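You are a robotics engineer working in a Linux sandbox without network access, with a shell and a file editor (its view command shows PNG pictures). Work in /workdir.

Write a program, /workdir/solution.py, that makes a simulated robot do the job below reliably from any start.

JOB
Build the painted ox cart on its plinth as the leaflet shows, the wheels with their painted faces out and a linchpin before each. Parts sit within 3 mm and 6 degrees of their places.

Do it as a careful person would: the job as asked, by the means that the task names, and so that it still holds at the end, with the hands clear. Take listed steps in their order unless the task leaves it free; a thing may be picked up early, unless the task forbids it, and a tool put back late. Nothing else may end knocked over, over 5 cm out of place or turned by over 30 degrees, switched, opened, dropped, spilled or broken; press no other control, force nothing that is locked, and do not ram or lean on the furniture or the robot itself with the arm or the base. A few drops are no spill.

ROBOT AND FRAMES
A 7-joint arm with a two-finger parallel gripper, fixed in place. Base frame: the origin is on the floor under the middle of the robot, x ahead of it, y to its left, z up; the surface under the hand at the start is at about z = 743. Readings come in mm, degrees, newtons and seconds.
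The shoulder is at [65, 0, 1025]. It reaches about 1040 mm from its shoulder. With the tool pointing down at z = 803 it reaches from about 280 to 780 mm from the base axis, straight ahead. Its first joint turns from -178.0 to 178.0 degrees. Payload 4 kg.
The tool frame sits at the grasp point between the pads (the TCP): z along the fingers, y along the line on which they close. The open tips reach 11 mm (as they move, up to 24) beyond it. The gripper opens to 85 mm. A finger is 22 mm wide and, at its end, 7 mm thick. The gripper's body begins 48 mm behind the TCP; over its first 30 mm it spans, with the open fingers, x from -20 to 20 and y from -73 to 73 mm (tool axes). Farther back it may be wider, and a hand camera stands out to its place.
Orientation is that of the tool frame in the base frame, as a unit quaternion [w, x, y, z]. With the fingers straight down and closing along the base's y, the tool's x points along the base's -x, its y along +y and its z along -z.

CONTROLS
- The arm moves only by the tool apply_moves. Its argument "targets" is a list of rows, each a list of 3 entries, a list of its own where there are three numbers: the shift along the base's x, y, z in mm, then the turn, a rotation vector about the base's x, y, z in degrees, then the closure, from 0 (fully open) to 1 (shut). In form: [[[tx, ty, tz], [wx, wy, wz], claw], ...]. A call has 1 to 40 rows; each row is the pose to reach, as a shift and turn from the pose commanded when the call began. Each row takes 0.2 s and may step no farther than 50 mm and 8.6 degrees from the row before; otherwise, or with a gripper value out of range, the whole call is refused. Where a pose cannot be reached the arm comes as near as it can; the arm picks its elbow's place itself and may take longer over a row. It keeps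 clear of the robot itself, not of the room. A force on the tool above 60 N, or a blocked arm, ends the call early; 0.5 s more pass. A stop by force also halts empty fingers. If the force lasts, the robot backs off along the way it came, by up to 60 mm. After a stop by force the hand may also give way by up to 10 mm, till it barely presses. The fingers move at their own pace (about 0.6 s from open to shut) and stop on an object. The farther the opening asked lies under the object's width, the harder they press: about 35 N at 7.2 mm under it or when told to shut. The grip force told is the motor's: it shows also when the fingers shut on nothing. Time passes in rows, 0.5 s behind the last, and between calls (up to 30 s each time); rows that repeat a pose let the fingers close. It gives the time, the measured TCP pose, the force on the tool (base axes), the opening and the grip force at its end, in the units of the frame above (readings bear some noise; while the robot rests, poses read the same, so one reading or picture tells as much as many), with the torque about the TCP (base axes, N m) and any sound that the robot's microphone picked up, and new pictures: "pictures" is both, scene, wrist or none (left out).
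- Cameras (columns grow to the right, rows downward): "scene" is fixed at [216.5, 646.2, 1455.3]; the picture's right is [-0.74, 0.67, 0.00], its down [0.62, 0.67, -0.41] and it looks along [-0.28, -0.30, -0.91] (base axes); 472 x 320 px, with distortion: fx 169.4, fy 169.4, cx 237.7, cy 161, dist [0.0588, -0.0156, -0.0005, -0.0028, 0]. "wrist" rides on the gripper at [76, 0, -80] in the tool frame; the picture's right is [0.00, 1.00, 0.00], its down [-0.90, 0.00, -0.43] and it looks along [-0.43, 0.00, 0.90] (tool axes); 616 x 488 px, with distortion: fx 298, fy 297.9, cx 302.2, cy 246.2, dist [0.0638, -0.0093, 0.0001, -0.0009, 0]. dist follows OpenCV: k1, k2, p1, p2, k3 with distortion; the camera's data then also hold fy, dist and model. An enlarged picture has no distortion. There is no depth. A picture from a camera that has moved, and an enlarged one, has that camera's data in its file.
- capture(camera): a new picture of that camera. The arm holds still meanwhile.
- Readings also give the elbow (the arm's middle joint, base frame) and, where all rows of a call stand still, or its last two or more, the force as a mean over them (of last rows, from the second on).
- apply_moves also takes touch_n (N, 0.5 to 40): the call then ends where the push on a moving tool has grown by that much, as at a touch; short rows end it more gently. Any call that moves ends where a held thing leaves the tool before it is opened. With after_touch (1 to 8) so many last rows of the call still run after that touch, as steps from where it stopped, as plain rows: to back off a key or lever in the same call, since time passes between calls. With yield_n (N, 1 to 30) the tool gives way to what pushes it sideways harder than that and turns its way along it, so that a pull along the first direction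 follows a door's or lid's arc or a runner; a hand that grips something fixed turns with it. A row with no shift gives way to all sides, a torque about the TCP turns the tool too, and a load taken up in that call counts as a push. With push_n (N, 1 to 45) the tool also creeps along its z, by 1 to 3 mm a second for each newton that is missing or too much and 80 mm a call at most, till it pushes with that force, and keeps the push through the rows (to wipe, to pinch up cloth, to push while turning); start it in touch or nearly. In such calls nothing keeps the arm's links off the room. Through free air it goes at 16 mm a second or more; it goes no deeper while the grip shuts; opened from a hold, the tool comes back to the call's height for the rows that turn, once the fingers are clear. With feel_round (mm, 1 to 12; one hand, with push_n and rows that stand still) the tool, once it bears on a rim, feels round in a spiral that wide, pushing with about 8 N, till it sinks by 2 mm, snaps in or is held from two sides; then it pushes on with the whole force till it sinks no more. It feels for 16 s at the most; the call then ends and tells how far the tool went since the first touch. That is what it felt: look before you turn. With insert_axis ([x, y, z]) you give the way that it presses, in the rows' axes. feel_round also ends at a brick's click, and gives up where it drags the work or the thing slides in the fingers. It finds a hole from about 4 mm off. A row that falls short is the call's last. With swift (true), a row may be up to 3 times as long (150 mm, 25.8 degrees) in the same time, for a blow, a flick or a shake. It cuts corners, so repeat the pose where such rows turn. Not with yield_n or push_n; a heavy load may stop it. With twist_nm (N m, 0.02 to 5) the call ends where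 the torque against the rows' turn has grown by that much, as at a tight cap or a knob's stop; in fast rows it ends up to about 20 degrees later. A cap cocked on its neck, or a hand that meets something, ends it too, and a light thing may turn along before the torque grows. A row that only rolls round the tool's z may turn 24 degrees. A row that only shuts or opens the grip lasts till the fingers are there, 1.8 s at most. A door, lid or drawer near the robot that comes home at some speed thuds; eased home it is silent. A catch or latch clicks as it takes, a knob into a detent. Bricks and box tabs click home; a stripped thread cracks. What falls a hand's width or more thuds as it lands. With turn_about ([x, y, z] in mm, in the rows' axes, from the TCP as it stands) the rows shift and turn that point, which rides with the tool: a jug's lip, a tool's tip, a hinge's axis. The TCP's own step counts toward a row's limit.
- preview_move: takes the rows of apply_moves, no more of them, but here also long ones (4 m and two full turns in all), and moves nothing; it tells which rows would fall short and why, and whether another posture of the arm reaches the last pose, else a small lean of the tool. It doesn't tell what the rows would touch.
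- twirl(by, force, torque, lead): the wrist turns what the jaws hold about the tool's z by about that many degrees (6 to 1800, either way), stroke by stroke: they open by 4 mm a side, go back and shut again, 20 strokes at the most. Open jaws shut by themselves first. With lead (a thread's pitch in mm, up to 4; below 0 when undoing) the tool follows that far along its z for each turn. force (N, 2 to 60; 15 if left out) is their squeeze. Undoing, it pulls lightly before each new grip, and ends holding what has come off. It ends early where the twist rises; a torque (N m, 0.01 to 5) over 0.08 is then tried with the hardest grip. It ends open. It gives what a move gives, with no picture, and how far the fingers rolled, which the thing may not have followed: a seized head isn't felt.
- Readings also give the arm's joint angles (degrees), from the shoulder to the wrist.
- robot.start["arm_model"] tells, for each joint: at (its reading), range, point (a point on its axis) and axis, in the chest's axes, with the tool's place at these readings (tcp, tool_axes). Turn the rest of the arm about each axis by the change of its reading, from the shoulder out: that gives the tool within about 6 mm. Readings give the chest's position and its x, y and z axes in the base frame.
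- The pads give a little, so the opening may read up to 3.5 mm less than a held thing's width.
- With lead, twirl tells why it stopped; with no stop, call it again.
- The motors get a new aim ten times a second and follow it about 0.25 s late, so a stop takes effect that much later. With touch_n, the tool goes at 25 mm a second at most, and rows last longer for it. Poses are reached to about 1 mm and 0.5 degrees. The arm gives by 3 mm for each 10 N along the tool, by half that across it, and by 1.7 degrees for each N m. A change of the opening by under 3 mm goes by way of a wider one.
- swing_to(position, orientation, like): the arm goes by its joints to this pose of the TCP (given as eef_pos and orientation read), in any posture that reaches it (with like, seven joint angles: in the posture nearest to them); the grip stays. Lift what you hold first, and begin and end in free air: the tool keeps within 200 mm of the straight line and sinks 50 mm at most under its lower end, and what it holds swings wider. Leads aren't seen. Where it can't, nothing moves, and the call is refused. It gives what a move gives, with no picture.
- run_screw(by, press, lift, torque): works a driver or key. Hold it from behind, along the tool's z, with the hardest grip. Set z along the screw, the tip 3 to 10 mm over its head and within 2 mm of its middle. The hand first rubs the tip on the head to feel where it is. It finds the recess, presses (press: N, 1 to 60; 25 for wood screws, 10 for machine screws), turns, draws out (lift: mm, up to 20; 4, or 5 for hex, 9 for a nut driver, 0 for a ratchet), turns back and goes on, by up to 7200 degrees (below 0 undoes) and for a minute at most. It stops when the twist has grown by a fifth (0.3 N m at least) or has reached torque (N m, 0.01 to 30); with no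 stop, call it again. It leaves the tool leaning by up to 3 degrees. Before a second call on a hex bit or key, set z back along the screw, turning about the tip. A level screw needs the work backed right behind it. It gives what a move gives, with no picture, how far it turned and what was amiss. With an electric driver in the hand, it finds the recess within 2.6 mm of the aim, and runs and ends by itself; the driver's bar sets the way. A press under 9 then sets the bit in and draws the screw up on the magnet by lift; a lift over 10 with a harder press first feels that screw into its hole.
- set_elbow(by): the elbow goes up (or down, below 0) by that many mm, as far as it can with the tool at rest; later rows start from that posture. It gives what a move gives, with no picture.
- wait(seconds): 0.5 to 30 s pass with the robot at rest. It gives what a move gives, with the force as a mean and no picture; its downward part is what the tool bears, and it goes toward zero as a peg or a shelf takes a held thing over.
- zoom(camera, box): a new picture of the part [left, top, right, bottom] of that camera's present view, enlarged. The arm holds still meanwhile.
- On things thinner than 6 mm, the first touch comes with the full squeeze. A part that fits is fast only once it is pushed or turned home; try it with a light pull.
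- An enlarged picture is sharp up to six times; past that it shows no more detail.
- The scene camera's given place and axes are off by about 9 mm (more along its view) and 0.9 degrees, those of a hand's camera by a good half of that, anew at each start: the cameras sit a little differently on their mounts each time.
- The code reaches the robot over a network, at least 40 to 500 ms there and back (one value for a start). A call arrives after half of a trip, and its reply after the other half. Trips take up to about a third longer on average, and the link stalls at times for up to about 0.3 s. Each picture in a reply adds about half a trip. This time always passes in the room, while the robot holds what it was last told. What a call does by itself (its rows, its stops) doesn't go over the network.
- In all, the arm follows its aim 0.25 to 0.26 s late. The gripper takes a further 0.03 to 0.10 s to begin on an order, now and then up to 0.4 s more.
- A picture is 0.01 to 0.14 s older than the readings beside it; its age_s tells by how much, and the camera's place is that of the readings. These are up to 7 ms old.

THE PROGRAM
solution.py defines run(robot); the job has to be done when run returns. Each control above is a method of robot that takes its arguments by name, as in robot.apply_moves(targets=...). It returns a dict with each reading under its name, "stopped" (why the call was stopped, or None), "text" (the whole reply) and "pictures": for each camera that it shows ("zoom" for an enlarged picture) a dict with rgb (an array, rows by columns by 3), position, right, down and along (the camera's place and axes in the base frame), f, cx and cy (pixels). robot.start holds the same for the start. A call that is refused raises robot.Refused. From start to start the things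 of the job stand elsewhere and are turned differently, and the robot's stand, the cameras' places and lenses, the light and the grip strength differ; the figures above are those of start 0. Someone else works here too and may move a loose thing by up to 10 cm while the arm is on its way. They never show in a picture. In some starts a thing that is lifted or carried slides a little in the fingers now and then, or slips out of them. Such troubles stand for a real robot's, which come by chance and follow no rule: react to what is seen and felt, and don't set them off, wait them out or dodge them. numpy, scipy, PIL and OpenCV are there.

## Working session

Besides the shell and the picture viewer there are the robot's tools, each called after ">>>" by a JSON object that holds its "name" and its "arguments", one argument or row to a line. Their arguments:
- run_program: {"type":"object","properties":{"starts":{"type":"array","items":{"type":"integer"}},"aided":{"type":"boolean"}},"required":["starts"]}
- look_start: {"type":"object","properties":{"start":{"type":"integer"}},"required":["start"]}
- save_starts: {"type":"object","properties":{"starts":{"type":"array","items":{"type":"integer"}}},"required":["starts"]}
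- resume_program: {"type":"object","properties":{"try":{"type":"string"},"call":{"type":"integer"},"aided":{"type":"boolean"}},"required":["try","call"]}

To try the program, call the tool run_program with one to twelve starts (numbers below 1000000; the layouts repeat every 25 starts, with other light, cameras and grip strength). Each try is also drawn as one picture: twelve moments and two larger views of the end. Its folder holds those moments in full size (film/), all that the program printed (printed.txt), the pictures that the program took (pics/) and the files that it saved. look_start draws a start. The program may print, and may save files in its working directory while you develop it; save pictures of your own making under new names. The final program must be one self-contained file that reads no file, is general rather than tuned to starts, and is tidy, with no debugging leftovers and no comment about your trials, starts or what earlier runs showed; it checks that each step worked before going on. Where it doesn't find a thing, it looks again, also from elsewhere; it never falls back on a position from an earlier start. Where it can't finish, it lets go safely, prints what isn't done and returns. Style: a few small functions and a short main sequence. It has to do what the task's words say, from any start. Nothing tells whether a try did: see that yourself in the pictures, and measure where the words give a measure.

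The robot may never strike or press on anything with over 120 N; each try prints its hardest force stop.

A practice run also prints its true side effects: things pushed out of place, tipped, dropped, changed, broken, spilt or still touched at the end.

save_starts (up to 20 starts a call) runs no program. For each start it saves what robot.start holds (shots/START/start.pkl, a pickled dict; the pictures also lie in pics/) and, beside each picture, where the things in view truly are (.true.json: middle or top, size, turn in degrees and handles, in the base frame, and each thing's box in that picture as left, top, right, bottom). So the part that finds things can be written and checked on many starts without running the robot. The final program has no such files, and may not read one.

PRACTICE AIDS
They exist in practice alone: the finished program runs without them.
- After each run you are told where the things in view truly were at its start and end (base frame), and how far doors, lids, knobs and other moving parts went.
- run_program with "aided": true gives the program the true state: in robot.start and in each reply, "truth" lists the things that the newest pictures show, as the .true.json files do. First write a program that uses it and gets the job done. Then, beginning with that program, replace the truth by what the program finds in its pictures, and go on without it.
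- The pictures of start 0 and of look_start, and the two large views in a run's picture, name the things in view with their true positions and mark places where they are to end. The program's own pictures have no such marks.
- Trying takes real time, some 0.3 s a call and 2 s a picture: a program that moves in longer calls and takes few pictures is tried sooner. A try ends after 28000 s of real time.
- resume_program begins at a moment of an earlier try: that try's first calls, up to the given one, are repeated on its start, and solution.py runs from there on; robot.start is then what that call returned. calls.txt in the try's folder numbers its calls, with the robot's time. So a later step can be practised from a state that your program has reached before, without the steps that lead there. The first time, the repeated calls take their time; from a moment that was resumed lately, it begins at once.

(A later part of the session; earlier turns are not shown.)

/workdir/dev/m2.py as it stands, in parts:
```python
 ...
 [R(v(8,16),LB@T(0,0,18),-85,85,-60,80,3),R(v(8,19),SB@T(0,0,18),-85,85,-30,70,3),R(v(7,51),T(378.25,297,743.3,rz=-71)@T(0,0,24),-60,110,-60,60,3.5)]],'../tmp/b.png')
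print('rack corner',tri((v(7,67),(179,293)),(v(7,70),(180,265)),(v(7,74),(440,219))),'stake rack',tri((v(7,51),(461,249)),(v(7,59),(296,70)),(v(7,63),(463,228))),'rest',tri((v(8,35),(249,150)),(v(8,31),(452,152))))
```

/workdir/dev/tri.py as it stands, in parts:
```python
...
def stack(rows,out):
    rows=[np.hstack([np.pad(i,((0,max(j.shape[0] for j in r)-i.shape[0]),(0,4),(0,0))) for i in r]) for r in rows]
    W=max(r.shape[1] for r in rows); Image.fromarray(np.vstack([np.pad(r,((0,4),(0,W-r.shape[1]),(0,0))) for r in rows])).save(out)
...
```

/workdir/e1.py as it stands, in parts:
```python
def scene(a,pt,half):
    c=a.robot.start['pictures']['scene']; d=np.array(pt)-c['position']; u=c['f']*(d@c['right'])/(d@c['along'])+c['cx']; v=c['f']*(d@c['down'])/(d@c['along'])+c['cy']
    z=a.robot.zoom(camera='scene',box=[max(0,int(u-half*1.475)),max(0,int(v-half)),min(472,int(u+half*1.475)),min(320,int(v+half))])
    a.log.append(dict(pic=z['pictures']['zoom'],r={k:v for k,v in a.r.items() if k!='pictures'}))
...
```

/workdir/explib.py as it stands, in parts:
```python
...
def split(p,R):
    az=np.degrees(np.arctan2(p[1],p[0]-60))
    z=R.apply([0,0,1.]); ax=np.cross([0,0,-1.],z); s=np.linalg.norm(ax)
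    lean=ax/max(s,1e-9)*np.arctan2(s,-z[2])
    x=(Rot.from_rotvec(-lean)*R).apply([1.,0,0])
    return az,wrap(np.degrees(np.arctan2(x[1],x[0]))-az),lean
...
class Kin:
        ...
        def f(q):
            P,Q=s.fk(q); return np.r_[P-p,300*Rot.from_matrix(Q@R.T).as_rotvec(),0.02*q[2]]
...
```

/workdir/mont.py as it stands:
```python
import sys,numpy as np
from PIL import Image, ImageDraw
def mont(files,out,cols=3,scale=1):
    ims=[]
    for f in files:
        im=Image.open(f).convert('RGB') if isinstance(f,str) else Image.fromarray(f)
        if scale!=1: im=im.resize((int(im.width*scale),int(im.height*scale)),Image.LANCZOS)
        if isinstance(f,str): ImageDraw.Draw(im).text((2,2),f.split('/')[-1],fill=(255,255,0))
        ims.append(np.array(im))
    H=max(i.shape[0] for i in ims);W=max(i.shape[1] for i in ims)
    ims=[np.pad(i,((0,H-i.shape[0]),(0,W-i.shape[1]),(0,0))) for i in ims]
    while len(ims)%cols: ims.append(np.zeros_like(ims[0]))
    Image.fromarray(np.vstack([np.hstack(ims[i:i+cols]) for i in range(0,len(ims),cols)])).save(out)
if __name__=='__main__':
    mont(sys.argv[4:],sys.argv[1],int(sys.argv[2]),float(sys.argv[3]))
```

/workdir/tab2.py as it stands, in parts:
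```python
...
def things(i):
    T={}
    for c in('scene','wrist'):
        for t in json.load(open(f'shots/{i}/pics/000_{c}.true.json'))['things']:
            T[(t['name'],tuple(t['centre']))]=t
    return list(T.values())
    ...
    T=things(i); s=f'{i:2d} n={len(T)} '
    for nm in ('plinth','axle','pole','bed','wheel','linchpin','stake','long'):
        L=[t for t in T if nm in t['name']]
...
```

View /workdir/tmp/a.png

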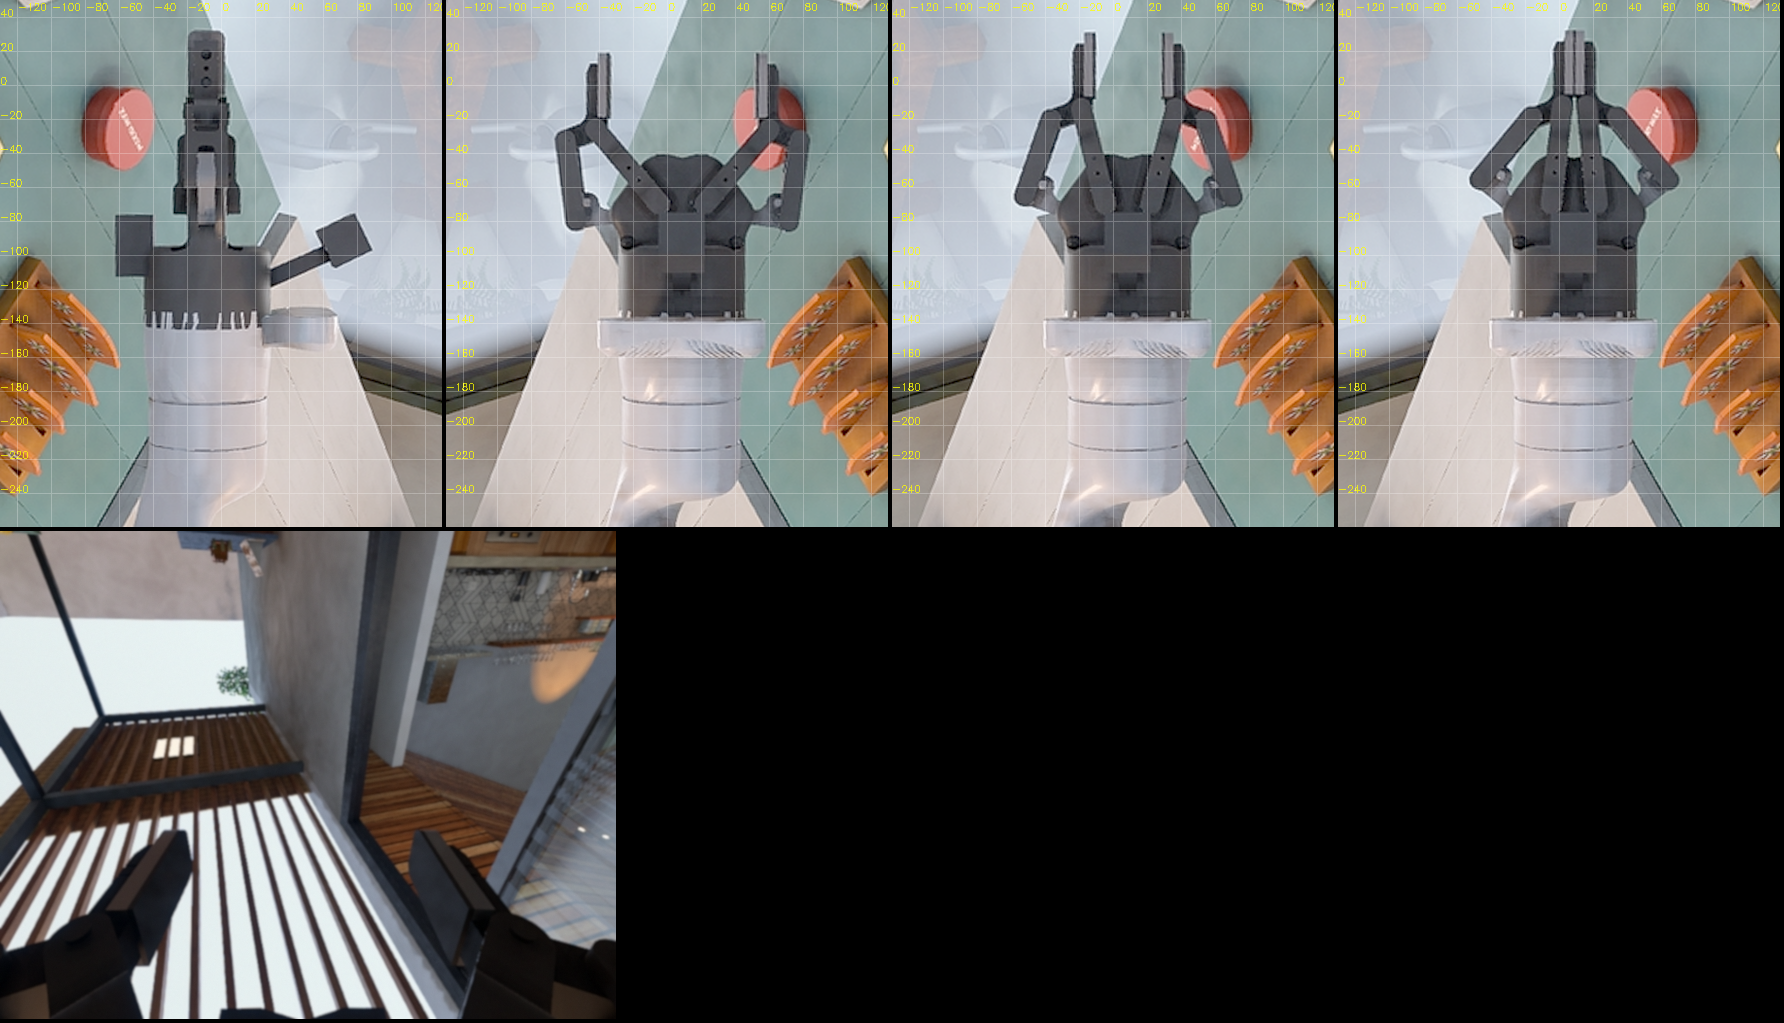

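```bash
cd /workdir; cat > src/10_geom.py <<'E'
"""Builds the painted ox cart on its plinth, in the order of the leaflet.

Every thing on the table has a model made of convex solids. The models are found in the wrist
camera's pictures by colour and fitted to the edges; the same models keep the hand clear of things.
Lengths are in mm, angles in degrees, and poses are 4 x 4 matrices.
"""
import itertools
from functools import lru_cache

import cv2
import numpy as np
from scipy.optimize import least_squares
from scipy.spatial import ConvexHull
from scipy.spatial.transform import Rotation


# ---------------------------------------------------------------- poses

def pose(x=0.0, y=0.0, z=0.0, rx=0.0, ry=0.0, rz=0.0):
    out = np.eye(4)
    out[:3, :3] = Rotation.from_euler("xyz", [rx, ry, rz], degrees=True).as_matrix()
    out[:3, 3] = x, y, z
    return out


def pose_of(position, axes):
    out = np.eye(4)
    out[:3, :3], out[:3, 3] = Rotation.from_matrix(axes).as_matrix(), position
    return out


def motion(shift=(0, 0, 0), turn=(0, 0, 0), about=(0, 0, 0)):
    """A turn (rotation vector) about a point, then a shift."""
    out = np.eye(4)
    out[:3, :3] = Rotation.from_rotvec(turn, degrees=True).as_matrix()
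    out[:3, 3] = np.add(shift, about) - out[:3, :3] @ about
    return out


def inv(m):
    return np.linalg.inv(m)


def put(m, points):
    return np.asarray(points, float) @ m[:3, :3].T + m[:3, 3]


def turn_between(a, b):
    """The rotation vector, in base axes, that turns pose a into pose b."""
    return Rotation.from_matrix(b[:3, :3] @ a[:3, :3].T).as_rotvec(degrees=True)


def length(v):
    return np.linalg.norm(v, axis=-1)


def unit(v):
    return v / np.maximum(length(v), 1e-9)[..., None]


def heading(v):
    return np.degrees(np.arctan2(v[1], v[0]))


def wrap(angle):
    return (angle + 180) % 360 - 180


E
cat > src/20_shapes.py <<'E'
# ---------------------------------------------------------------- models

PAINTS = dict(table=(92, 125, 122), brown=(105, 62, 52), wood=(190, 135, 100), red=(200, 58, 52),
              green=(58, 120, 78), orange=(205, 88, 38), rack=(165, 85, 38), sack=(170, 140, 95),
              yellow=(228, 175, 48), brass=(135, 100, 35), blue=(35, 58, 110), tyre=(58, 55, 60),
              hole=(35, 18, 14), white=(185, 172, 170), floor=(170, 130, 120), hand=(35, 35, 38))
PAINT = {name: i for i, name in enumerate(PAINTS)}


class Shape:
    """A union of convex solids, each given as (paint, corner points)."""

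    def __init__(self, *solids):
        self.solids = solids
        planes, edges = [], []
        for paint, corners in solids:
            hull = ConvexHull(corners)
            planes.append(np.unique(hull.equations.round(5), axis=0))
            normal = hull.equations[:, :3]
            for i, side in np.argwhere(hull.neighbors > np.arange(len(normal))[:, None]):
                j = hull.neighbors[i, side]
                if normal[i] @ normal[j] < 0.9999:
                    a, b = hull.points[np.delete(hull.simplices[i], side)]
                    count = int(length(b - a) / 1.5) + 1
                    along = a + (np.arange(count)[:, None] + 0.5) / count * (b - a)
                    edges.append(np.c_[along, np.tile(np.r_[unit(b - a), normal[i], normal[j], PAINT[paint]],
                                                      (count, 1))])
        self.planes = np.vstack(planes)
        self.first = np.cumsum([0] + [len(p) for p in planes[:-1]])
        self.paints = np.array([PAINT[paint] for paint, _ in solids])
        edges = np.vstack(edges)
        self.points, self.along, self.normal_a, self.normal_b = np.split(edges[:, :12], 4, axis=1)
        self.edge_paints = edges[:, 12].astype(int)
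        self.corners = np.vstack([corners for _, corners in solids])
        self.low, self.high = self.corners.min(0), self.corners.max(0)
        self.middle, self.radius = (self.low + self.high) / 2, length(self.high - self.low) / 2
        self.sparse = self.points[np.unique(self.points // 5, axis=0, return_index=True)[1]]

    def hit(self, origins, rays):
        """How far along each ray the shape is met (inf if not), and the paint there."""
        gap = -(origins @ self.planes[:, :3].T + self.planes[:, 3])
        rate = rays @ self.planes[:, :3].T + 1e-9
        reach = gap / rate
        enter = np.maximum.reduceat(np.where(rate < 0, reach, -np.inf), self.first, axis=1)
        leave = np.minimum.reduceat(np.where(rate > 0, reach, np.inf), self.first, axis=1)
        enter[(enter > leave) | (enter < 0)] = np.inf
        return enter.min(1), self.paints[enter.argmin(1)]

    def distance(self, points, limit):
        """The least distance of these points from the shape (below 0 inside), up to limit."""
        points = points[((points > self.low - limit) & (points < self.high + limit)).all(1)]
        height = points @ self.planes[:, :3].T + self.planes[:, 3]
        return np.maximum.reduceat(height, self.first, axis=1).min(initial=limit)


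def box(xs, ys, zs):
    return np.array(list(itertools.product(xs, ys, zs)), float)


def bar(x, y, zs, at=(0, 0)):
    return box((at[0] - x, at[0] + x), (at[1] - y, at[1] + y), zs)


def rod(profile, at=pose(), sides=20):
    """A solid of revolution about z from (z, radius) pairs."""
    angle = (np.arange(sides) + 0.5) * 2 * np.pi / sides
    return put(at, [(r * np.cos(a), r * np.sin(a), z) for z, r in profile for a in angle])


def plate(outline, half):
    """An outline in x and z, drawn out to both sides along y."""
    return np.array([(x, y, z) for x, z in outline for y in (-half, half)], float)


def mirrored(*solids):
    return [(paint, corners * [side, 1, 1]) for paint, corners in solids for side in (1, -1)]


def hole(radius, *at, **turn):
    return "hole", rod([(-0.05, radius), (0.05, radius)], pose(*at, **turn))


def peg(x, y, foot, top):
    return "wood", rod([(foot, 3), (top - 3, 3), (top, 1.5)], pose(x, y))


def board(half):
    arch = [((half - 6) * t, 48.6 + 12.4 * np.cos(t * np.pi / 2)) for t in np.linspace(-1, 1, 13)]
    return Shape(("orange", plate([(-half, 0), (half, 0), (half, 48.6), (-half, 48.6)], 2.5)),
                 ("orange", plate(arch, 2.5)))


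FOUR = [(1, 1), (1, -1), (-1, 1), (-1, -1)]
SHAPES = {
    # The plinth's frame is the cart's: on the table under the axle, x along the axle, y to the rear.
    "plinth": Shape(("brown", box((-87.6, 87.6), (-234.6, 79.6), (0, 18))), ("brown", bar(41, 10, (18, 68))),
                    ("brown", bar(8, 8, (18, 88), (0, -210))),
                    peg(-30, 0, 68, 114), peg(30, 0, 68, 114), peg(0, -210, 88, 123)),
    "axle": Shape(("green", bar(59, 10, (0, 20))),
                  *mirrored(("green", box((8.6, 59), (-10, 10), (0, 34))), hole(3.5, 30, 0, 34),
                            ("wood", rod([(59, 6.5), (93, 6.5), (96, 4.5)], pose(z=10, ry=90))),
                            hole(2.8, 84, 0, 16.45))),
    "pole": Shape(("red", bar(8, 147.5, (0, 14))), hole(3.5, 0, -127.5, 14), hole(3.5, 0, -127.5, 0)),
    "bed": Shape(("orange", bar(56, 80, (0, 16))), *mirrored(hole(3.5, 30, 0, 16)),
                 *[("hole", bar(5.2, 5.2, (15.95, 16.05), (45 * i, 69 * j))) for i, j in FOUR],
                 *[("sack", np.vstack([bar(20 - a, 24.5 - b, zs, (0, y)) for a, b, zs in
                                       ((0, 5, (16, 45)), (5, 0, (16, 45)), (5, 5, (16, 50)))]))
                   for y in (-25, 25)]),
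    # The wheel's x is its axis, from the plain face to the painted one.
    "wheel": Shape(("tyre", rod([(0, 55), (12, 55)], pose(ry=90), 48)),
                   ("orange", rod([(-0.05, 53.7), (12.05, 53.7)], pose(ry=90), 48)),
                   ("blue", rod([(12, 13), (18, 11.5)], pose(ry=90))),
                   ("blue", rod([(-0.1, 7.2), (0, 7.2)], pose(ry=90)))),
    "linchpin": Shape(("yellow", rod([(0, 6), (18.5, 6), (20, 4.7)])),
                      ("brass", rod([(-18, 0.9), (-15.8, 2.2), (0, 2.2)]))),
    "stake": Shape(("blue", bar(4.5, 4.5, (0, 61))), ("wood", bar(4.7, 4.7, (-13, 0))),
                   ("yellow", rod([(61, 2.5), (64, 4.4), (71, 1.6)], sides=10)),
                   *[("blue", np.vstack([bar(3, 3, (0, 56), (6 * i, 6 * j)), bar(1.4, 1.4, (60,), (6 * i, 6 * j))]))
                     for i, j in FOUR]),
    "long board": board(64),
    "short board": board(40),
    "yoke": Shape(("yellow", bar(8.6, 8, (6, 22))), hole(3.5, 0, 0, 22), *mirrored(
        ("yellow", plate([(8.6, 0), (20, 0), (25, 8), (25, 23), (8.6, 22)], 8)),
        ("yellow", plate([(25, 8), (42, 12), (42, 24.2), (25, 23)], 8)),
        ("yellow", plate([(42, 12), (57, 8), (57, 21), (42, 24.2)], 8)),
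        ("yellow", plate([(57, 8), (62, 0), (72, 0), (73.5, 14), (72, 18), (57, 21)], 8)))),
    "wheel rest": Shape(("rack", bar(27, 50, (0, 24)))),
    "stake rack": Shape(("rack", bar(72, 48, (0, 24))), hole(3.3, 48, 24, 24), hole(3.3, 48, -24, 24)),
    "board rack": Shape(("rack", bar(78, 85, (0, 17)))),
    "tin": Shape(("red", rod([(0, 38), (30, 38)], sides=32))),
}


def tip_reach(width):
    """How far the finger tips reach beyond the TCP at this opening."""
    return np.sqrt(57 ** 2 - (width / 2 - 5.5) ** 2) - 32.7


@lru_cache(None)
def hand_shape(width):
    """The gripper, its camera and the wrist, in the tool's frame."""
    y, tip = width / 2, tip_reach(width)
    finger = [box((-11, 11), (y, y + 7.5), (tip - 38, tip)), box((-10, 10), (y + 7, y + 13), (tip - 44, tip - 6)),
              np.vstack([box((-19, 19), (y, y + 12), (tip - 43,)), box((-19, 19), (6, 22), (-82,))]),
              np.vstack([box((-14, 14), (y + 3, y + 14), (tip - 38,)), box((-14, 14), (y + 28,), (tip - 48,)),
                         box((-14, 14), (20, 61 + width / 7), (-64 - width / 5, -75 - width / 5))])]
    body = [bar(20, 20, (-105, -48)), bar(20, 43, (-105, -66)), rod([(-240, 38), (-101, 38)], sides=10),
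            rod([(-360, 52), (-250, 52), (-240, 38)], sides=10), box((-55, -30), (-22, 22), (-122, -83)),
            box((30, 76), (-47, 47), (-164, -137)), box((30, 70), (-8, 8), (-126, -104)),
            plate([(62, -93), (85, -82), (97, -105), (73, -116)], 14)]
    return Shape(*[("hand", c * [1, side, 1]) for c in finger for side in (1, -1)], *[("hand", c) for c in body])


class Thing:
    def __init__(self, name, at, shape=None):
        self.name, self.pose, self.shape = name, at, shape or SHAPES[name]

    @property
    def middle(self):
        return put(self.pose, self.shape.middle)


def clearance(a, others, limit=12.0):
    """The gap between a thing and the nearest of the others, up to limit."""
    for b in others:
        if length(a.middle - b.middle) < a.shape.radius + b.shape.radius + limit:
            a_in_b = inv(b.pose) @ a.pose
            limit = min(b.shape.distance(put(a_in_b, a.shape.sparse), limit),
                        a.shape.distance(put(inv(a_in_b), b.shape.sparse), limit))
    return limit


E
cat > src/30_vision.py <<'E'
# ---------------------------------------------------------------- seeing

def tint(rgb):
    """Two measures of hue and a weak one of brightness, which shading changes little."""
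    total = rgb.sum(-1) + 30
    return np.stack([(rgb[..., 0] - rgb[..., 1]) / total, (rgb[..., 2] - rgb[..., 1]) / total,
                     0.1 * np.log(total)], -1)


TINTS = tint(np.array(list(PAINTS.values()), np.float32))


class Lens:
    """What is learnt about the wrist camera: its true place against the reported one, and its colour cast."""

    def __init__(self):
        self.mount, self.gains = np.eye(4), np.ones(3, np.float32)


class View:
    """A picture without distortion, with the things that ride with the camera and block its sight."""

    def __init__(self, picture, lens, riders=()):
        self.lens, self.riders = lens, list(riders)
        self.focal = np.array([picture["f"], picture.get("fy", picture["f"])])
        self.centre = np.array([picture["cx"], picture["cy"]])
        self.reported = pose_of(picture["position"], np.c_[picture["right"], picture["down"], picture["along"]])
        self.rgb = np.ascontiguousarray(picture["rgb"]).astype(np.float32)
        if "dist" in picture:
            matrix = np.r_[np.c_[np.diag(self.focal), self.centre], [[0, 0, 1]]]
            self.rgb = cv2.undistort(self.rgb, matrix, np.array(picture["dist"], float))
        self.size = np.array(self.rgb.shape[1::-1])

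    @property
    def pose(self):
        return self.reported @ self.lens.mount

    def project(self, points):
        local = put(inv(self.pose), points)
        return local[..., :2] / np.maximum(local[..., 2:], 1.0) * self.focal + self.centre

    def rays(self, pixels):
        return unit(np.c_[(pixels - self.centre) / self.focal, np.ones(len(pixels))]) @ self.pose[:3, :3].T

    def shows(self, pixels, margin=2):
        return ((pixels > margin) & (pixels < self.size - 1 - margin)).all(-1)

    def colours(self, pixels):
        return cv2.remap(self.rgb, pixels.astype(np.float32), None, cv2.INTER_LINEAR,
                         borderMode=cv2.BORDER_REPLICATE) * self.lens.gains


def cast(things, origin, rays):
    """For rays from a point: the distance to the first thing met, and its paint."""
    depth, paint = np.full(len(rays), np.inf), np.full(len(rays), PAINT["table"])
    for thing in things:
        to_middle = thing.middle - origin
        near = np.flatnonzero(to_middle @ to_middle - (rays @ to_middle) ** 2 < thing.shape.radius ** 2)
        if len(near):
            reach, met = thing.shape.hit(put(inv(thing.pose), origin), rays[near] @ thing.pose[:3, :3])
            first = reach < depth[near]
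            depth[near[first]], paint[near[first]] = reach[first], met[first]
    return depth, paint


def outline(thing, view, scene):
    """Visible points of a thing's outline, their outward directions in the picture, and the paints on both sides."""
    shape, eye = thing.shape, view.pose[:3, 3]
    sight = shape.points - put(inv(thing.pose), eye)
    rim = np.flatnonzero((sight * shape.normal_a).sum(1) * (sight * shape.normal_b).sum(1) < 0)
    pixels = view.project(put(thing.pose, shape.points[rim]))
    rim, pixels = rim[view.shows(pixels, 4)], pixels[view.shows(pixels, 4)]
    spaced = np.unique(np.c_[pixels // 4, shape.edge_paints[rim]], axis=0, return_index=True)[1]
    rim, pixels = rim[spaced], pixels[spaced]
    points, outward = shape.points[rim], unit(shape.normal_a[rim] + shape.normal_b[rim])
    normals = unit(view.project(put(thing.pose, points + 0.1 * shape.along[rim])) - pixels)[:, ::-1] * [1, -1]
    facing = np.where((sight[rim] * shape.normal_a[rim]).sum(1, keepdims=True) > 0, 1, -1)
    back = np.abs((sight[rim] * shape.normal_a[rim]).sum(1, keepdims=True)) * shape.normal_b[rim]
    back += np.abs((sight[rim] * shape.normal_b[rim]).sum(1, keepdims=True)) * shape.normal_a[rim]
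    normals *= np.sign(((view.project(put(thing.pose, points + 0.1 * unit(back))) - pixels) * normals).sum(1))[:, None]
    scene = [thing] + [t for t in [*scene, *view.riders] if t is not thing]
    distance = length(sight[rim])
    ahead, _ = cast(scene, eye, view.rays(pixels + 0.05 * normals))
    behind, outer = cast(scene, eye, view.rays(pixels + 1.5 * normals))
    _, inner = cast(scene, eye, view.rays(pixels - 1.5 * normals))
    keep = (ahead > distance - 0.7) & (inner == shape.edge_paints[rim]) & (outer != PAINT["hand"])
    keep &= (outer != inner) | (behind > distance + 8)
    return points[keep], normals[keep], inner[keep], outer[keep]


def match_edges(view, pixels, normals, inner, outer, span):
    """Looks along each normal for an edge between the expected paints; gives its offset and a weight."""
    steps = np.arange(-span - 3, span + 3.1, 0.5)
    line = pixels[:, None] + steps[:, None] * normals[:, None]
    rgb = sum(view.colours(line + k * normals[:, None, ::-1] * [1, -1]) for k in (-1, 0, 1)) / 3
    tints = tint(rgb)
    inside, outside = (tints[:, :-10] + tints[:, 2:-8]) / 2, (tints[:, 8:-2] + tints[:, 10:]) / 2
    change = rgb[:, 7:-3] - rgb[:, 3:-7]
    strength = length(change - 0.6 * change.mean(-1, keepdims=True))
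    own, expected = TINTS[inner][:, None], (TINTS[inner] - TINTS[outer])[:, None]
    size = length(expected) + 0.02
    as_expected = np.clip(((inside - outside) * expected).sum(-1) / size ** 2, 0, 0.6) / 0.6
    leaves_own = np.clip((length(outside - own) - length(inside - own)) / 0.15, 0, 1)
    score = np.maximum(as_expected, 0.7 * leaves_own) + 0.3 * (inner == outer)[:, None]
    score *= strength / (strength + 8) / (1 + (length(inside - own) / 0.2) ** 4)
    score *= 1 - 0.25 * (steps[5:-5] / span) ** 2
    before, here, after = strength[:, :-2], strength[:, 1:-1], strength[:, 2:]
    score = score[:, 1:-1] * ((here >= before) & (here > after))
    best = np.arange(len(pixels)), score.argmax(1)
    before, here, after = before[best], here[best], after[best]
    offset = steps[6:-6][best[1]] + np.clip(0.25 * (before - after) / (before - 2 * here + after - 1e-6), -0.5, 0.5)
    return offset, np.where(score[best] > 0.12, score[best], 0)


class Body:
    """Things that move as one in a fit. play is how far they may shift and turn along the axes of frame."""

    def __init__(self, things, play, frame=None):
        self.things, self.play = things, np.array(play, float)
        self.frame = motion(things[0].middle) if frame is None else frame
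        self.moved, self.quality, self.seen = np.zeros(6), 0.0, 0

    def move(self, step):
        change = self.frame @ motion(step[:3], step[3:]) @ inv(self.frame)
        self.moved += step
        for thing in self.things:
            thing.pose = change @ thing.pose


def edge_terms(body, view, scene, slack):
    """For each outline point: its miss in pixels, its weight, and how the miss changes with body and camera."""
    parts = [(thing, *outline(thing, view, scene)) for thing in body.things]
    points = np.vstack([put(thing.pose, local) for thing, local, *_ in parts])
    if len(points) < 5:
        return np.zeros(0), np.zeros(0), np.zeros((0, 6)), np.zeros((0, 6))
    normals, inner, outer = (np.concatenate([part[i] for part in parts]) for i in (2, 3, 4))
    local = put(inv(view.pose), points)
    span = np.clip(round(slack * view.focal[0] / np.median(local[:, 2])), 2, 45)
    offset, weight = match_edges(view, view.project(points), normals, inner, outer, span)
    pull = normals * view.focal / local[:, 2:]
    pull = np.c_[pull, -(pull * local[:, :2]).sum(1) / local[:, 2]]
    in_frame = pull @ view.pose[:3, :3].T @ body.frame[:3, :3]
    lever = put(inv(body.frame), points)
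    return (offset, weight, np.c_[in_frame, np.radians(np.cross(lever, in_frame))],
            -np.c_[pull, np.radians(np.cross(local, pull))])


def fit(bodies, views, scene, slacks=(6, 3, 1.5, 0.7), mount_play=0.0):
    """Moves the bodies (and, given play, the camera on its mount) till their outlines lie on the pictures' edges.

    Each slack is how far, in mm, one round looks for the edges. A body's quality is the share of its outline found.
    """
    play = np.concatenate([body.play for body in bodies] + [mount_play * np.array([5, 5, 5, 0.6, 0.6, 0.6])])
    lens, mount_moved = views[0].lens, np.zeros(6)
    for slack in slacks:
        misses, weights, rows, owners, scales = [], [], [], [], []
        for (i, body), view in itertools.product(enumerate(bodies), views):
            miss, weight, by_body, by_mount = edge_terms(body, view, scene, slack)
            row = np.zeros((len(miss), len(play)))
            row[:, 6 * i:6 * i + 6], row[:, -6:] = by_body, by_mount
            misses.append(miss), rows.append(row * play), owners.append(np.full(len(miss), i))
            weights.append(weight * min(1.0, 60 / (len(miss) + 1)))
            scales.append(length(by_body[:, :3]))
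        miss, weight, owner, scale = map(np.concatenate, (misses, weights, owners, scales))
        rows = np.vstack(rows)
        moved = np.concatenate([body.moved for body in bodies] + [mount_moved]) / np.maximum(play, 1e-9)
        step = np.zeros(len(play))
        for share in (1, 0.7, 0.5, 0.35, 0.25, 0.2, 0.15, 0.15):
            trust = weight / (1 + ((miss - rows @ step) / np.maximum(share * slack * scale, 0.7)) ** 2) ** 2
            step = np.linalg.solve(rows.T * trust @ rows + np.eye(len(play)), rows.T @ (trust * miss) - moved)
        found = (weight > 0) & (np.abs(miss - rows @ step) < np.maximum(1.2, 0.5 * scale))
        step *= play
        for i, body in enumerate(bodies):
            body.move(step[6 * i:6 * i + 6])
            body.seen = (owner == i).sum()
            body.quality = found[owner == i].sum() / max(body.seen, 15)
        mount_moved += step[-6:]
        lens.mount = lens.mount @ motion(step[-6:-3], step[-3:])
    return bodies[0].quality


E
cat > dev/util.py <<'E'
import glob,json,sys,pickle,time,os
import numpy as np
from PIL import Image
np.set_printoptions(suppress=True,precision=2,linewidth=160)
for _f in sorted(glob.glob('/workdir/src/*.py')): exec(compile(open(_f).read(),_f,'exec'))
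sys.path.insert(0,'/workdir')
from mont import mont
def loadpic(f):
    d=json.load(open(f[:-3]+'json')); d={k:(np.array(v) if isinstance(v,list) else v) for k,v in d.items()}; d['rgb']=np.array(Image.open(f).convert('RGB')); return d
CAM0=pose_of([77,0,-82],np.c_[[0,1,0],[-.9023,0,-.431],[-.431,0,.9023]])
def loadview(f,lens,w=85):
    v=View(loadpic(f),lens); v.name=f; v.riders=[Thing('hand',v.reported@inv(CAM0),hand_shape(w))]; return v
def draw(v,things,scene,S=1,crop=None):
    im=cv2.resize(np.clip(v.rgb,0,255).astype(np.uint8),None,fx=S,fy=S,interpolation=cv2.INTER_CUBIC)
    for t in things:
        P,N,a,b=outline(t,v,scene)
        if not len(P): continue
        uv=v.project(put(t.pose,P)); off,w=match_edges(v,uv,N,a,b,3)
        for p,o,ww in zip(uv,off,w):
            c=(0,255,0) if ww>0 and abs(o)<1.2 else (255,255,0) if ww>0 else (255,0,255)
            x,y=((p+.5)*S-.5).round().astype(int); im[y:y+1+(S>1),x:x+1+(S>1)]=c
    return im
def desc(M):
    return '%7.1f %7.1f %6.1f | %6.1f %6.1f %6.1f'%(*M[:3,3],*Rotation.from_matrix(M[:3,:3]).as_euler('xyz',degrees=True))
E
cat > dev/t1.py <<'E'
from util import *
lens=Lens(); Z=743.3
vs=[loadview(f,lens) for r in (6,7,8) for f in sorted(glob.glob(f'../runs/00{r}_start2/pics/*.png')) if 'scene' not in f and '000_' not in f and (r<8 or f[-12:-9]<'056')]
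print(len(vs))
th=[Thing('plinth',pose(455,-60,Z,rz=-88)@pose(0,77.5)),Thing('axle',pose(490,-371,Z,rz=-95)),Thing('pole',pose(522,-226,Z,rz=-94)),Thing('bed',pose(601,-421,Z,rz=-170)),
 Thing('wheel',pose(339,110,Z+61,rz=78)@pose(-9)),Thing('wheel',pose(380,-336,Z+61,rz=107)@pose(-9)),Thing('yoke',pose(616,69,Z,rz=-177)),
 Thing('linchpin',pose(442,60,Z+6,rz=-81-90)@pose(-1,ry=90)),Thing('linchpin',pose(667,20,Z+6,rz=-1-90)@pose(-1,ry=90)),
 Thing('wheel rest',pose(339,110,Z,rz=78)@pose(-3)),Thing('wheel rest',pose(380,-336,Z,rz=107)@pose(-3)),Thing('board rack',pose(577,283.5,Z,rz=-92)),
 Thing('short board',pose(511,285,Z+5,rz=-92)),Thing('short board',pose(555,284,Z+5,rz=-92)),Thing('long board',pose(599,283,Z+5,rz=-92)),Thing('long board',pose(643,282,Z+5,rz=-92))]
SR=pose(378.25,297,Z,rz=-71)
st=[Thing('stake rack',SR@pose(24))]+[Thing('stake',SR@pose(24*i,24*j,24)) for i,j in FOUR]
t0=time.time()
fit([Body([t],[3,3,1,0,0,1]) for t in th[:4]],vs[:9],th+st,(10,6,3),1); print(time.time()-t0,desc(lens.mount))
B=[Body([t],[3,3,2,0,0,2]) for t in th]
fit(B,vs,th+st,(3,1.5,.7,.7),1); print(time.time()-t0,desc(lens.mount))
B2=[Body([t],[3,3,2,0,0,2]) for t in st]
fit(B2,[v for v in vs if '008_s' not in v.name],th+st,(3,1.5,.7,.7))
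for b in B+B2: print('%12s'%b.things[0].name,desc(b.things[0].pose),round(b.quality,2),b.seen)
pickle.dump(([(t.name,t.pose) for t in th+st],lens.mount),open('s2.pkl','wb'))
sel=[v for v in vs if v.name[8:11]+v.name[-12:-9] in ('006053','006076','007051','007055','007070','007085','008031','008008','007035')]
mont([draw(v,th+st,th+st) for v in sel],'../tmp/a.png',3)
E
cd dev; python3 t1.py
```

```text
60
0.5132441520690918    -0.4     3.2   -0.9 |    0.2    0.7   -0.3
9.594513893127441    -1.1     2.6    0.2 |    0.2    0.7   -0.3
      plinth   532.5   -56.1  743.1 |    0.0    0.0  -87.7 0.66 8722
        axle   489.4  -370.0  744.0 |    0.0    0.0  -94.9 0.74 2987
        pole   521.6  -225.6  743.8 |    0.0    0.0  -94.4 0.93 4129
         bed   600.4  -420.5  743.9 |    0.0    0.0 -170.2 0.69 5029
       wheel   337.2   101.8  804.8 |    0.0    0.0   77.7 0.77 1816
       wheel   381.8  -342.8  802.4 |    0.0    0.0  107.2 0.12 1451
        yoke   615.5    69.6  744.5 |    0.0    0.0 -176.6 0.84 1906
    linchpin   442.6    60.4  750.0 |  170.7   90.0    0.0 0.84 1186
    linchpin   666.2    22.3  749.5 |   91.0   90.0    0.0 0.87 527
  wheel rest   337.8   106.8  740.8 |    0.0    0.0   78.3 0.28 1787
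  wheel rest   382.8  -333.9  742.5 |    0.0    0.0  106.5 0.37 1476
  board rack   576.4   284.4  744.2 |    0.0    0.0  -91.5 0.93 2732
 short board   510.4   286.1  749.4 |    0.0    0.0  -91.5 0.82 581
 short board   554.4   285.0  749.3 |    0.0    0.0  -91.5 0.75 655
  long board   598.4   283.6  749.3 |    0.0    0.0  -91.5 0.74 671
  long board   642.5   282.5  749.2 |    0.0    0.0  -91.5 0.9 625
  stake rack   385.7   275.0  744.8 |    0.0    0.0  -70.7 0.74 2111
       stake   408.2   283.0  769.9 |    0.0    0.0  -69.9 0.81 846
       stake   363.1   267.0  770.0 |    0.0    0.0  -70.7 0.79 852
       stake   392.3   328.3  769.9 |    0.0    0.0  -70.5 0.84 572
       stake   347.1   312.5  769.9 |    0.0    0.0  -71.2 0.77 485<sys>:0: UserWarning: Gimbal lock detected. Setting third angle to zero since it is not possible to uniquely determine all angles.
```

View /workdir/tmp/a.png

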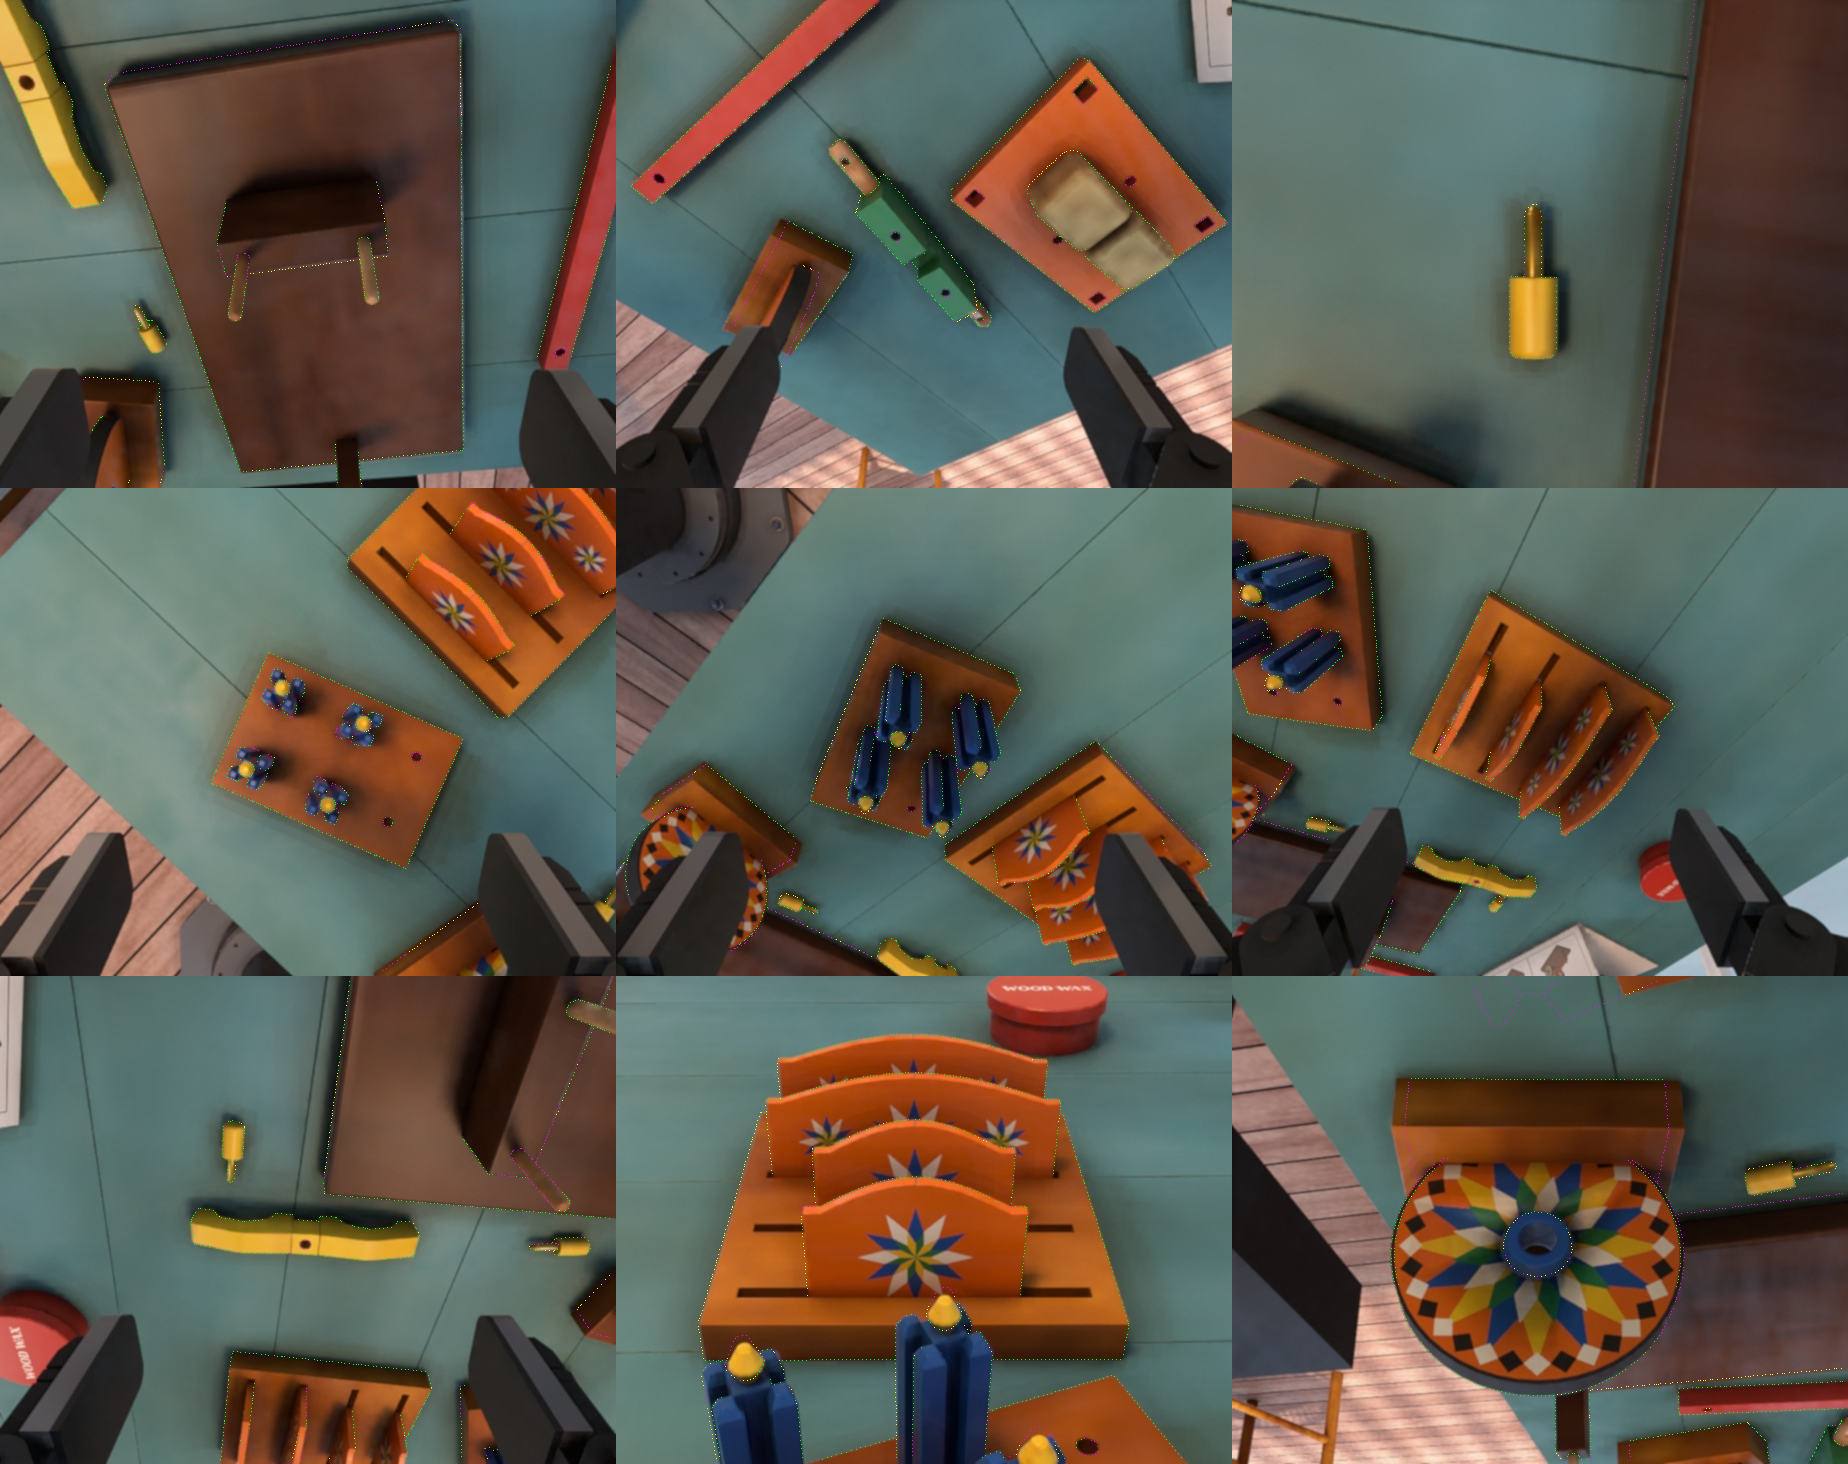

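```bash
cd /workdir; python3 - <<'E'
s=open('src/30_vision.py').read()
s=s.replace('''    tints = tint(rgb)
''','''    emphasis = np.where(inner[:, None, None] == PAINT["hole"], [0.2, 0.2, 1.3], 1.0)
    tints = tint(rgb) * emphasis
''').replace('''    own, expected = TINTS[inner][:, None], (TINTS[inner] - TINTS[outer])[:, None]
''','''    own, expected = TINTS[inner][:, None] * emphasis, (TINTS[inner] - TINTS[outer])[:, None] * emphasis
''').replace('''    points, outward = shape.points[rim], unit(shape.normal_a[rim] + shape.normal_b[rim])
''','''    points = shape.points[rim]
''').replace('''    facing = np.where((sight[rim] * shape.normal_a[rim]).sum(1, keepdims=True) > 0, 1, -1)
''','')
open('src/30_vision.py','w').write(s)
s=open('src/20_shapes.py').read()
s=s.replace('bar(27, 50, (0, 24))','bar(27, 54, (0, 24))').replace('(-234.6, 79.6), (0, 18))','(-234.6, 79.6), (6, 18))')
open('src/20_shapes.py','w').write(s)
s=open('dev/t1.py').read()
s=s.replace("Z+61,rz=107)","Z+61,rz=107-180)").replace("Z,rz=107)","Z,rz=107-180)")
s=s[:s.index('sel=')]+'''
import collections
names=list(PAINTS)
def report(ts,views,span=1.5):
    G=collections.defaultdict(list)
    for t in ts:
      for v in views:
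        P,N,a,b=outline(t,v,th+st)
        if len(P)<5: continue
        W=put(t.pose,P); uv=v.project(W); d=put(inv(v.pose),W)[:,2]; off,w=match_edges(v,uv,N,a,b,max(2,round(span*v.focal[0]/np.median(d))))
        J=np.stack([((v.project(put(t.pose,P+e*.1))-uv)*N).sum(1)*10 for e in np.eye(3)],1)
        for p,j,o,ww,aa in zip(P,J,off,w,a):
            if ww>.3: G[names[aa]].append((*p,*j,o))
    return {k:np.array(x) for k,x in G.items()}
def faces(nm,spec,views=vs):
    G=report([t for t in th+st if t.name==nm],views); s=nm+': '
    for paint,items in spec.items():
        A=G[paint]; P,J,o=A[:,:3],A[:,3:6],A[:,6]; cols=[];lab=[]
        for ax,val in items:
            if ax in'xyz': i='xyz'.index(ax); cols.append(J[:,i]*(abs(P[:,i]-val)<.12))
            elif ax in'XYZ': i='XYZ'.index(ax); cols.append(J[:,i]*np.sign(P[:,i])*(abs(abs(P[:,i])-val)<.12))
            else:
                m=np.array({'r':[1,1,0],'s':[0,1,1]}[ax]); r=length(P*m); cols.append((J*unit(P*m)).sum(1)*(abs(r-val)<.15))
        C=np.array(cols).T; x=least_squares(lambda x:np.r_[C@x-o,x],np.zeros(len(cols)),loss='cauchy',f_scale=.5).x
        s+=paint+' '+' '.join('%s%.1f>%.2f'%(a,b,b+d) for (a,b),d in zip(items,x))+'; '
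    print(s)
faces('plinth',{'brown':[('X',87.6),('y',-234.6),('y',79.6),('z',6),('z',18),('X',41),('Y',10),('z',68),('z',88)],'wood':[('z',114),('z',111),('z',123),('z',120)]})
faces('axle',{'green':[('X',59),('Y',10),('z',0),('z',34),('X',8.6),('z',20)],'wood':[('X',96),('X',93)],'hole':[('z',34.05),('z',16.5)]})
faces('pole',{'red':[('X',8),('Y',147.5),('z',0),('z',14)]})
faces('bed',{'orange':[('X',56),('Y',80),('z',0),('z',16)],'hole':[('X',50.2),('X',39.8),('Y',74.2),('Y',63.8),('z',16.05)],'sack':[('X',20),('Y',49.5),('z',45),('z',50)]})
faces('wheel',{'tyre':[('s',55),('x',0),('x',12)],'blue':[('x',18),('s',13),('s',11.5),('s',7.2)]})
faces('linchpin',{'yellow':[('r',6),('z',0),('z',20)],'brass':[('r',2.2),('z',-18)]})
faces('yoke',{'yellow':[('Y',8),('z',0),('X',73.5),('z',22),('z',24.2),('z',18),('z',21)]})
faces('wheel rest',{'rack':[('X',27),('Y',54),('z',0),('z',24)]})
faces('board rack',{'rack':[('X',78),('Y',85),('z',0),('z',17)]})
faces('long board',{'orange':[('X',64),('Y',2.5),('z',48.6)]})
faces('short board',{'orange':[('X',40),('Y',2.5),('z',48.6)]})
v7=[v for v in vs if '008_s' not in v.name]
faces('stake rack',{'rack':[('X',72),('Y',48),('z',0),('z',24)]},v7)
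faces('stake',{'blue':[('X',9),('Y',9),('z',0),('z',56),('z',60)],'yellow':[('z',71),('z',64),('r',4.4)]},v7)
'''
open('dev/t1.py','w').write(s)
E
cd dev; python3 t1.py 2>&1 | grep -v Gimbal
```

```text
60
0.5346019268035889    -0.4     3.1   -0.8 |    0.2    0.7   -0.3
10.083590745925903    -1.1     2.6    0.2 |    0.2    0.7   -0.3
      plinth   532.4   -55.8  742.7 |    0.0    0.0  -87.7 0.69 8730
        axle   489.4  -370.0  744.0 |    0.0    0.0  -94.9 0.81 2992
        pole   521.5  -225.6  743.8 |    0.0    0.0  -94.4 0.97 4116
         bed   600.4  -420.5  743.8 |    0.0    0.0 -170.2 0.83 5026
       wheel   337.2   101.8  804.8 |    0.0    0.0   77.7 0.8 1767
       wheel   376.7  -326.4  804.8 |    0.0    0.0  -73.3 0.78 1382
        yoke   615.5    69.6  744.5 |    0.0    0.0 -176.6 0.9 1907
    linchpin   442.6    60.4  750.0 |  170.7   90.0    0.0 0.84 1184
    linchpin   666.2    22.3  749.5 |   91.1   90.0    0.0 0.86 528
  wheel rest   338.3   107.0  743.2 |    0.0    0.0   74.9 0.34 1933
  wheel rest   379.8  -334.8  744.0 |    0.0    0.0  -73.4 0.49 1516
  board rack   576.4   284.4  744.2 |    0.0    0.0  -91.5 0.92 2728
 short board   510.5   286.1  749.4 |    0.0    0.0  -91.5 0.83 581
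 short board   554.4   284.9  749.4 |    0.0    0.0  -91.5 0.76 656
  long board   598.5   283.6  749.3 |    0.0    0.0  -91.5 0.73 665
  long board   642.5   282.5  749.2 |    0.0    0.0  -91.5 0.9 629
  stake rack   385.6   275.0  744.9 |    0.0    0.0  -70.7 0.84 2116
       stake   408.2   283.0  770.0 |    0.0    0.0  -70.0 0.81 837
       stake   363.0   267.1  770.0 |    0.0    0.0  -70.7 0.79 856
       stake   392.3   328.3  769.9 |    0.0    0.0  -70.6 0.82 571
       stake   347.0   312.5  769.9 |    0.0    0.0  -71.3 0.77 490
plinth: brown X87.6>87.09 y-234.6>-234.12 y79.6>78.99 z6.0>4.60 z18.0>19.24 X41.0>40.01 Y10.0>9.92 z68.0>67.63 z88.0>86.54; wood z114.0>114.40 z111.0>111.83 z123.0>124.80 z120.0>121.59; 
axle: green X59.0>57.73 Y10.0>9.91 z0.0>0.11 z34.0>33.64 X8.6>8.77 z20.0>20.15; wood X96.0>96.03 X93.0>92.98; hole z34.0>33.52 z16.5>15.98; 
pole: red X8.0>8.10 Y147.5>147.34 z0.0>0.34 z14.0>13.66; 
bed: orange X56.0>56.04 Y80.0>80.10 z0.0>0.38 z16.0>15.77; hole X50.2>50.03 X39.8>39.97 Y74.2>74.00 Y63.8>64.06 z16.1>15.64; sack X20.0>19.77 Y49.5>49.54 z45.0>45.33 z50.0>50.59; 
wheel: tyre s55.0>54.87 x0.0>-0.04 x12.0>12.11; blue x18.0>18.00 s13.0>13.99 s11.5>11.93 s7.2>7.99; 
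linchpin: yellow r6.0>5.90 z0.0>0.04 z20.0>19.87; brass r2.2>2.12 z-18.0>-17.58; 
yoke: yellow Y8.0>8.10 z0.0>0.11 X73.5>73.84 z22.0>21.81 z24.2>24.33 z18.0>18.11 z21.0>21.00; 
wheel rest: rack X27.0>27.05 Y54.0>54.06 z0.0>-0.06 z24.0>24.21; 
board rack: rack X78.0>77.97 Y85.0>85.06 z0.0>0.11 z17.0>16.97; 
long board: orange X64.0>63.57 Y2.5>2.50 z48.6>49.01; 
short board: orange X40.0>39.66 Y2.5>2.48 z48.6>48.95; 
stake rack: rack X72.0>71.89 Y48.0>47.86 z0.0>-0.54 z24.0>24.35; 
stake: blue X9.0>8.99 Y9.0>8.92 z0.0>0.06 z56.0>56.27 z60.0>60.00; yellow z71.0>68.55 z64.0>64.01 r4.4>4.40; 
```

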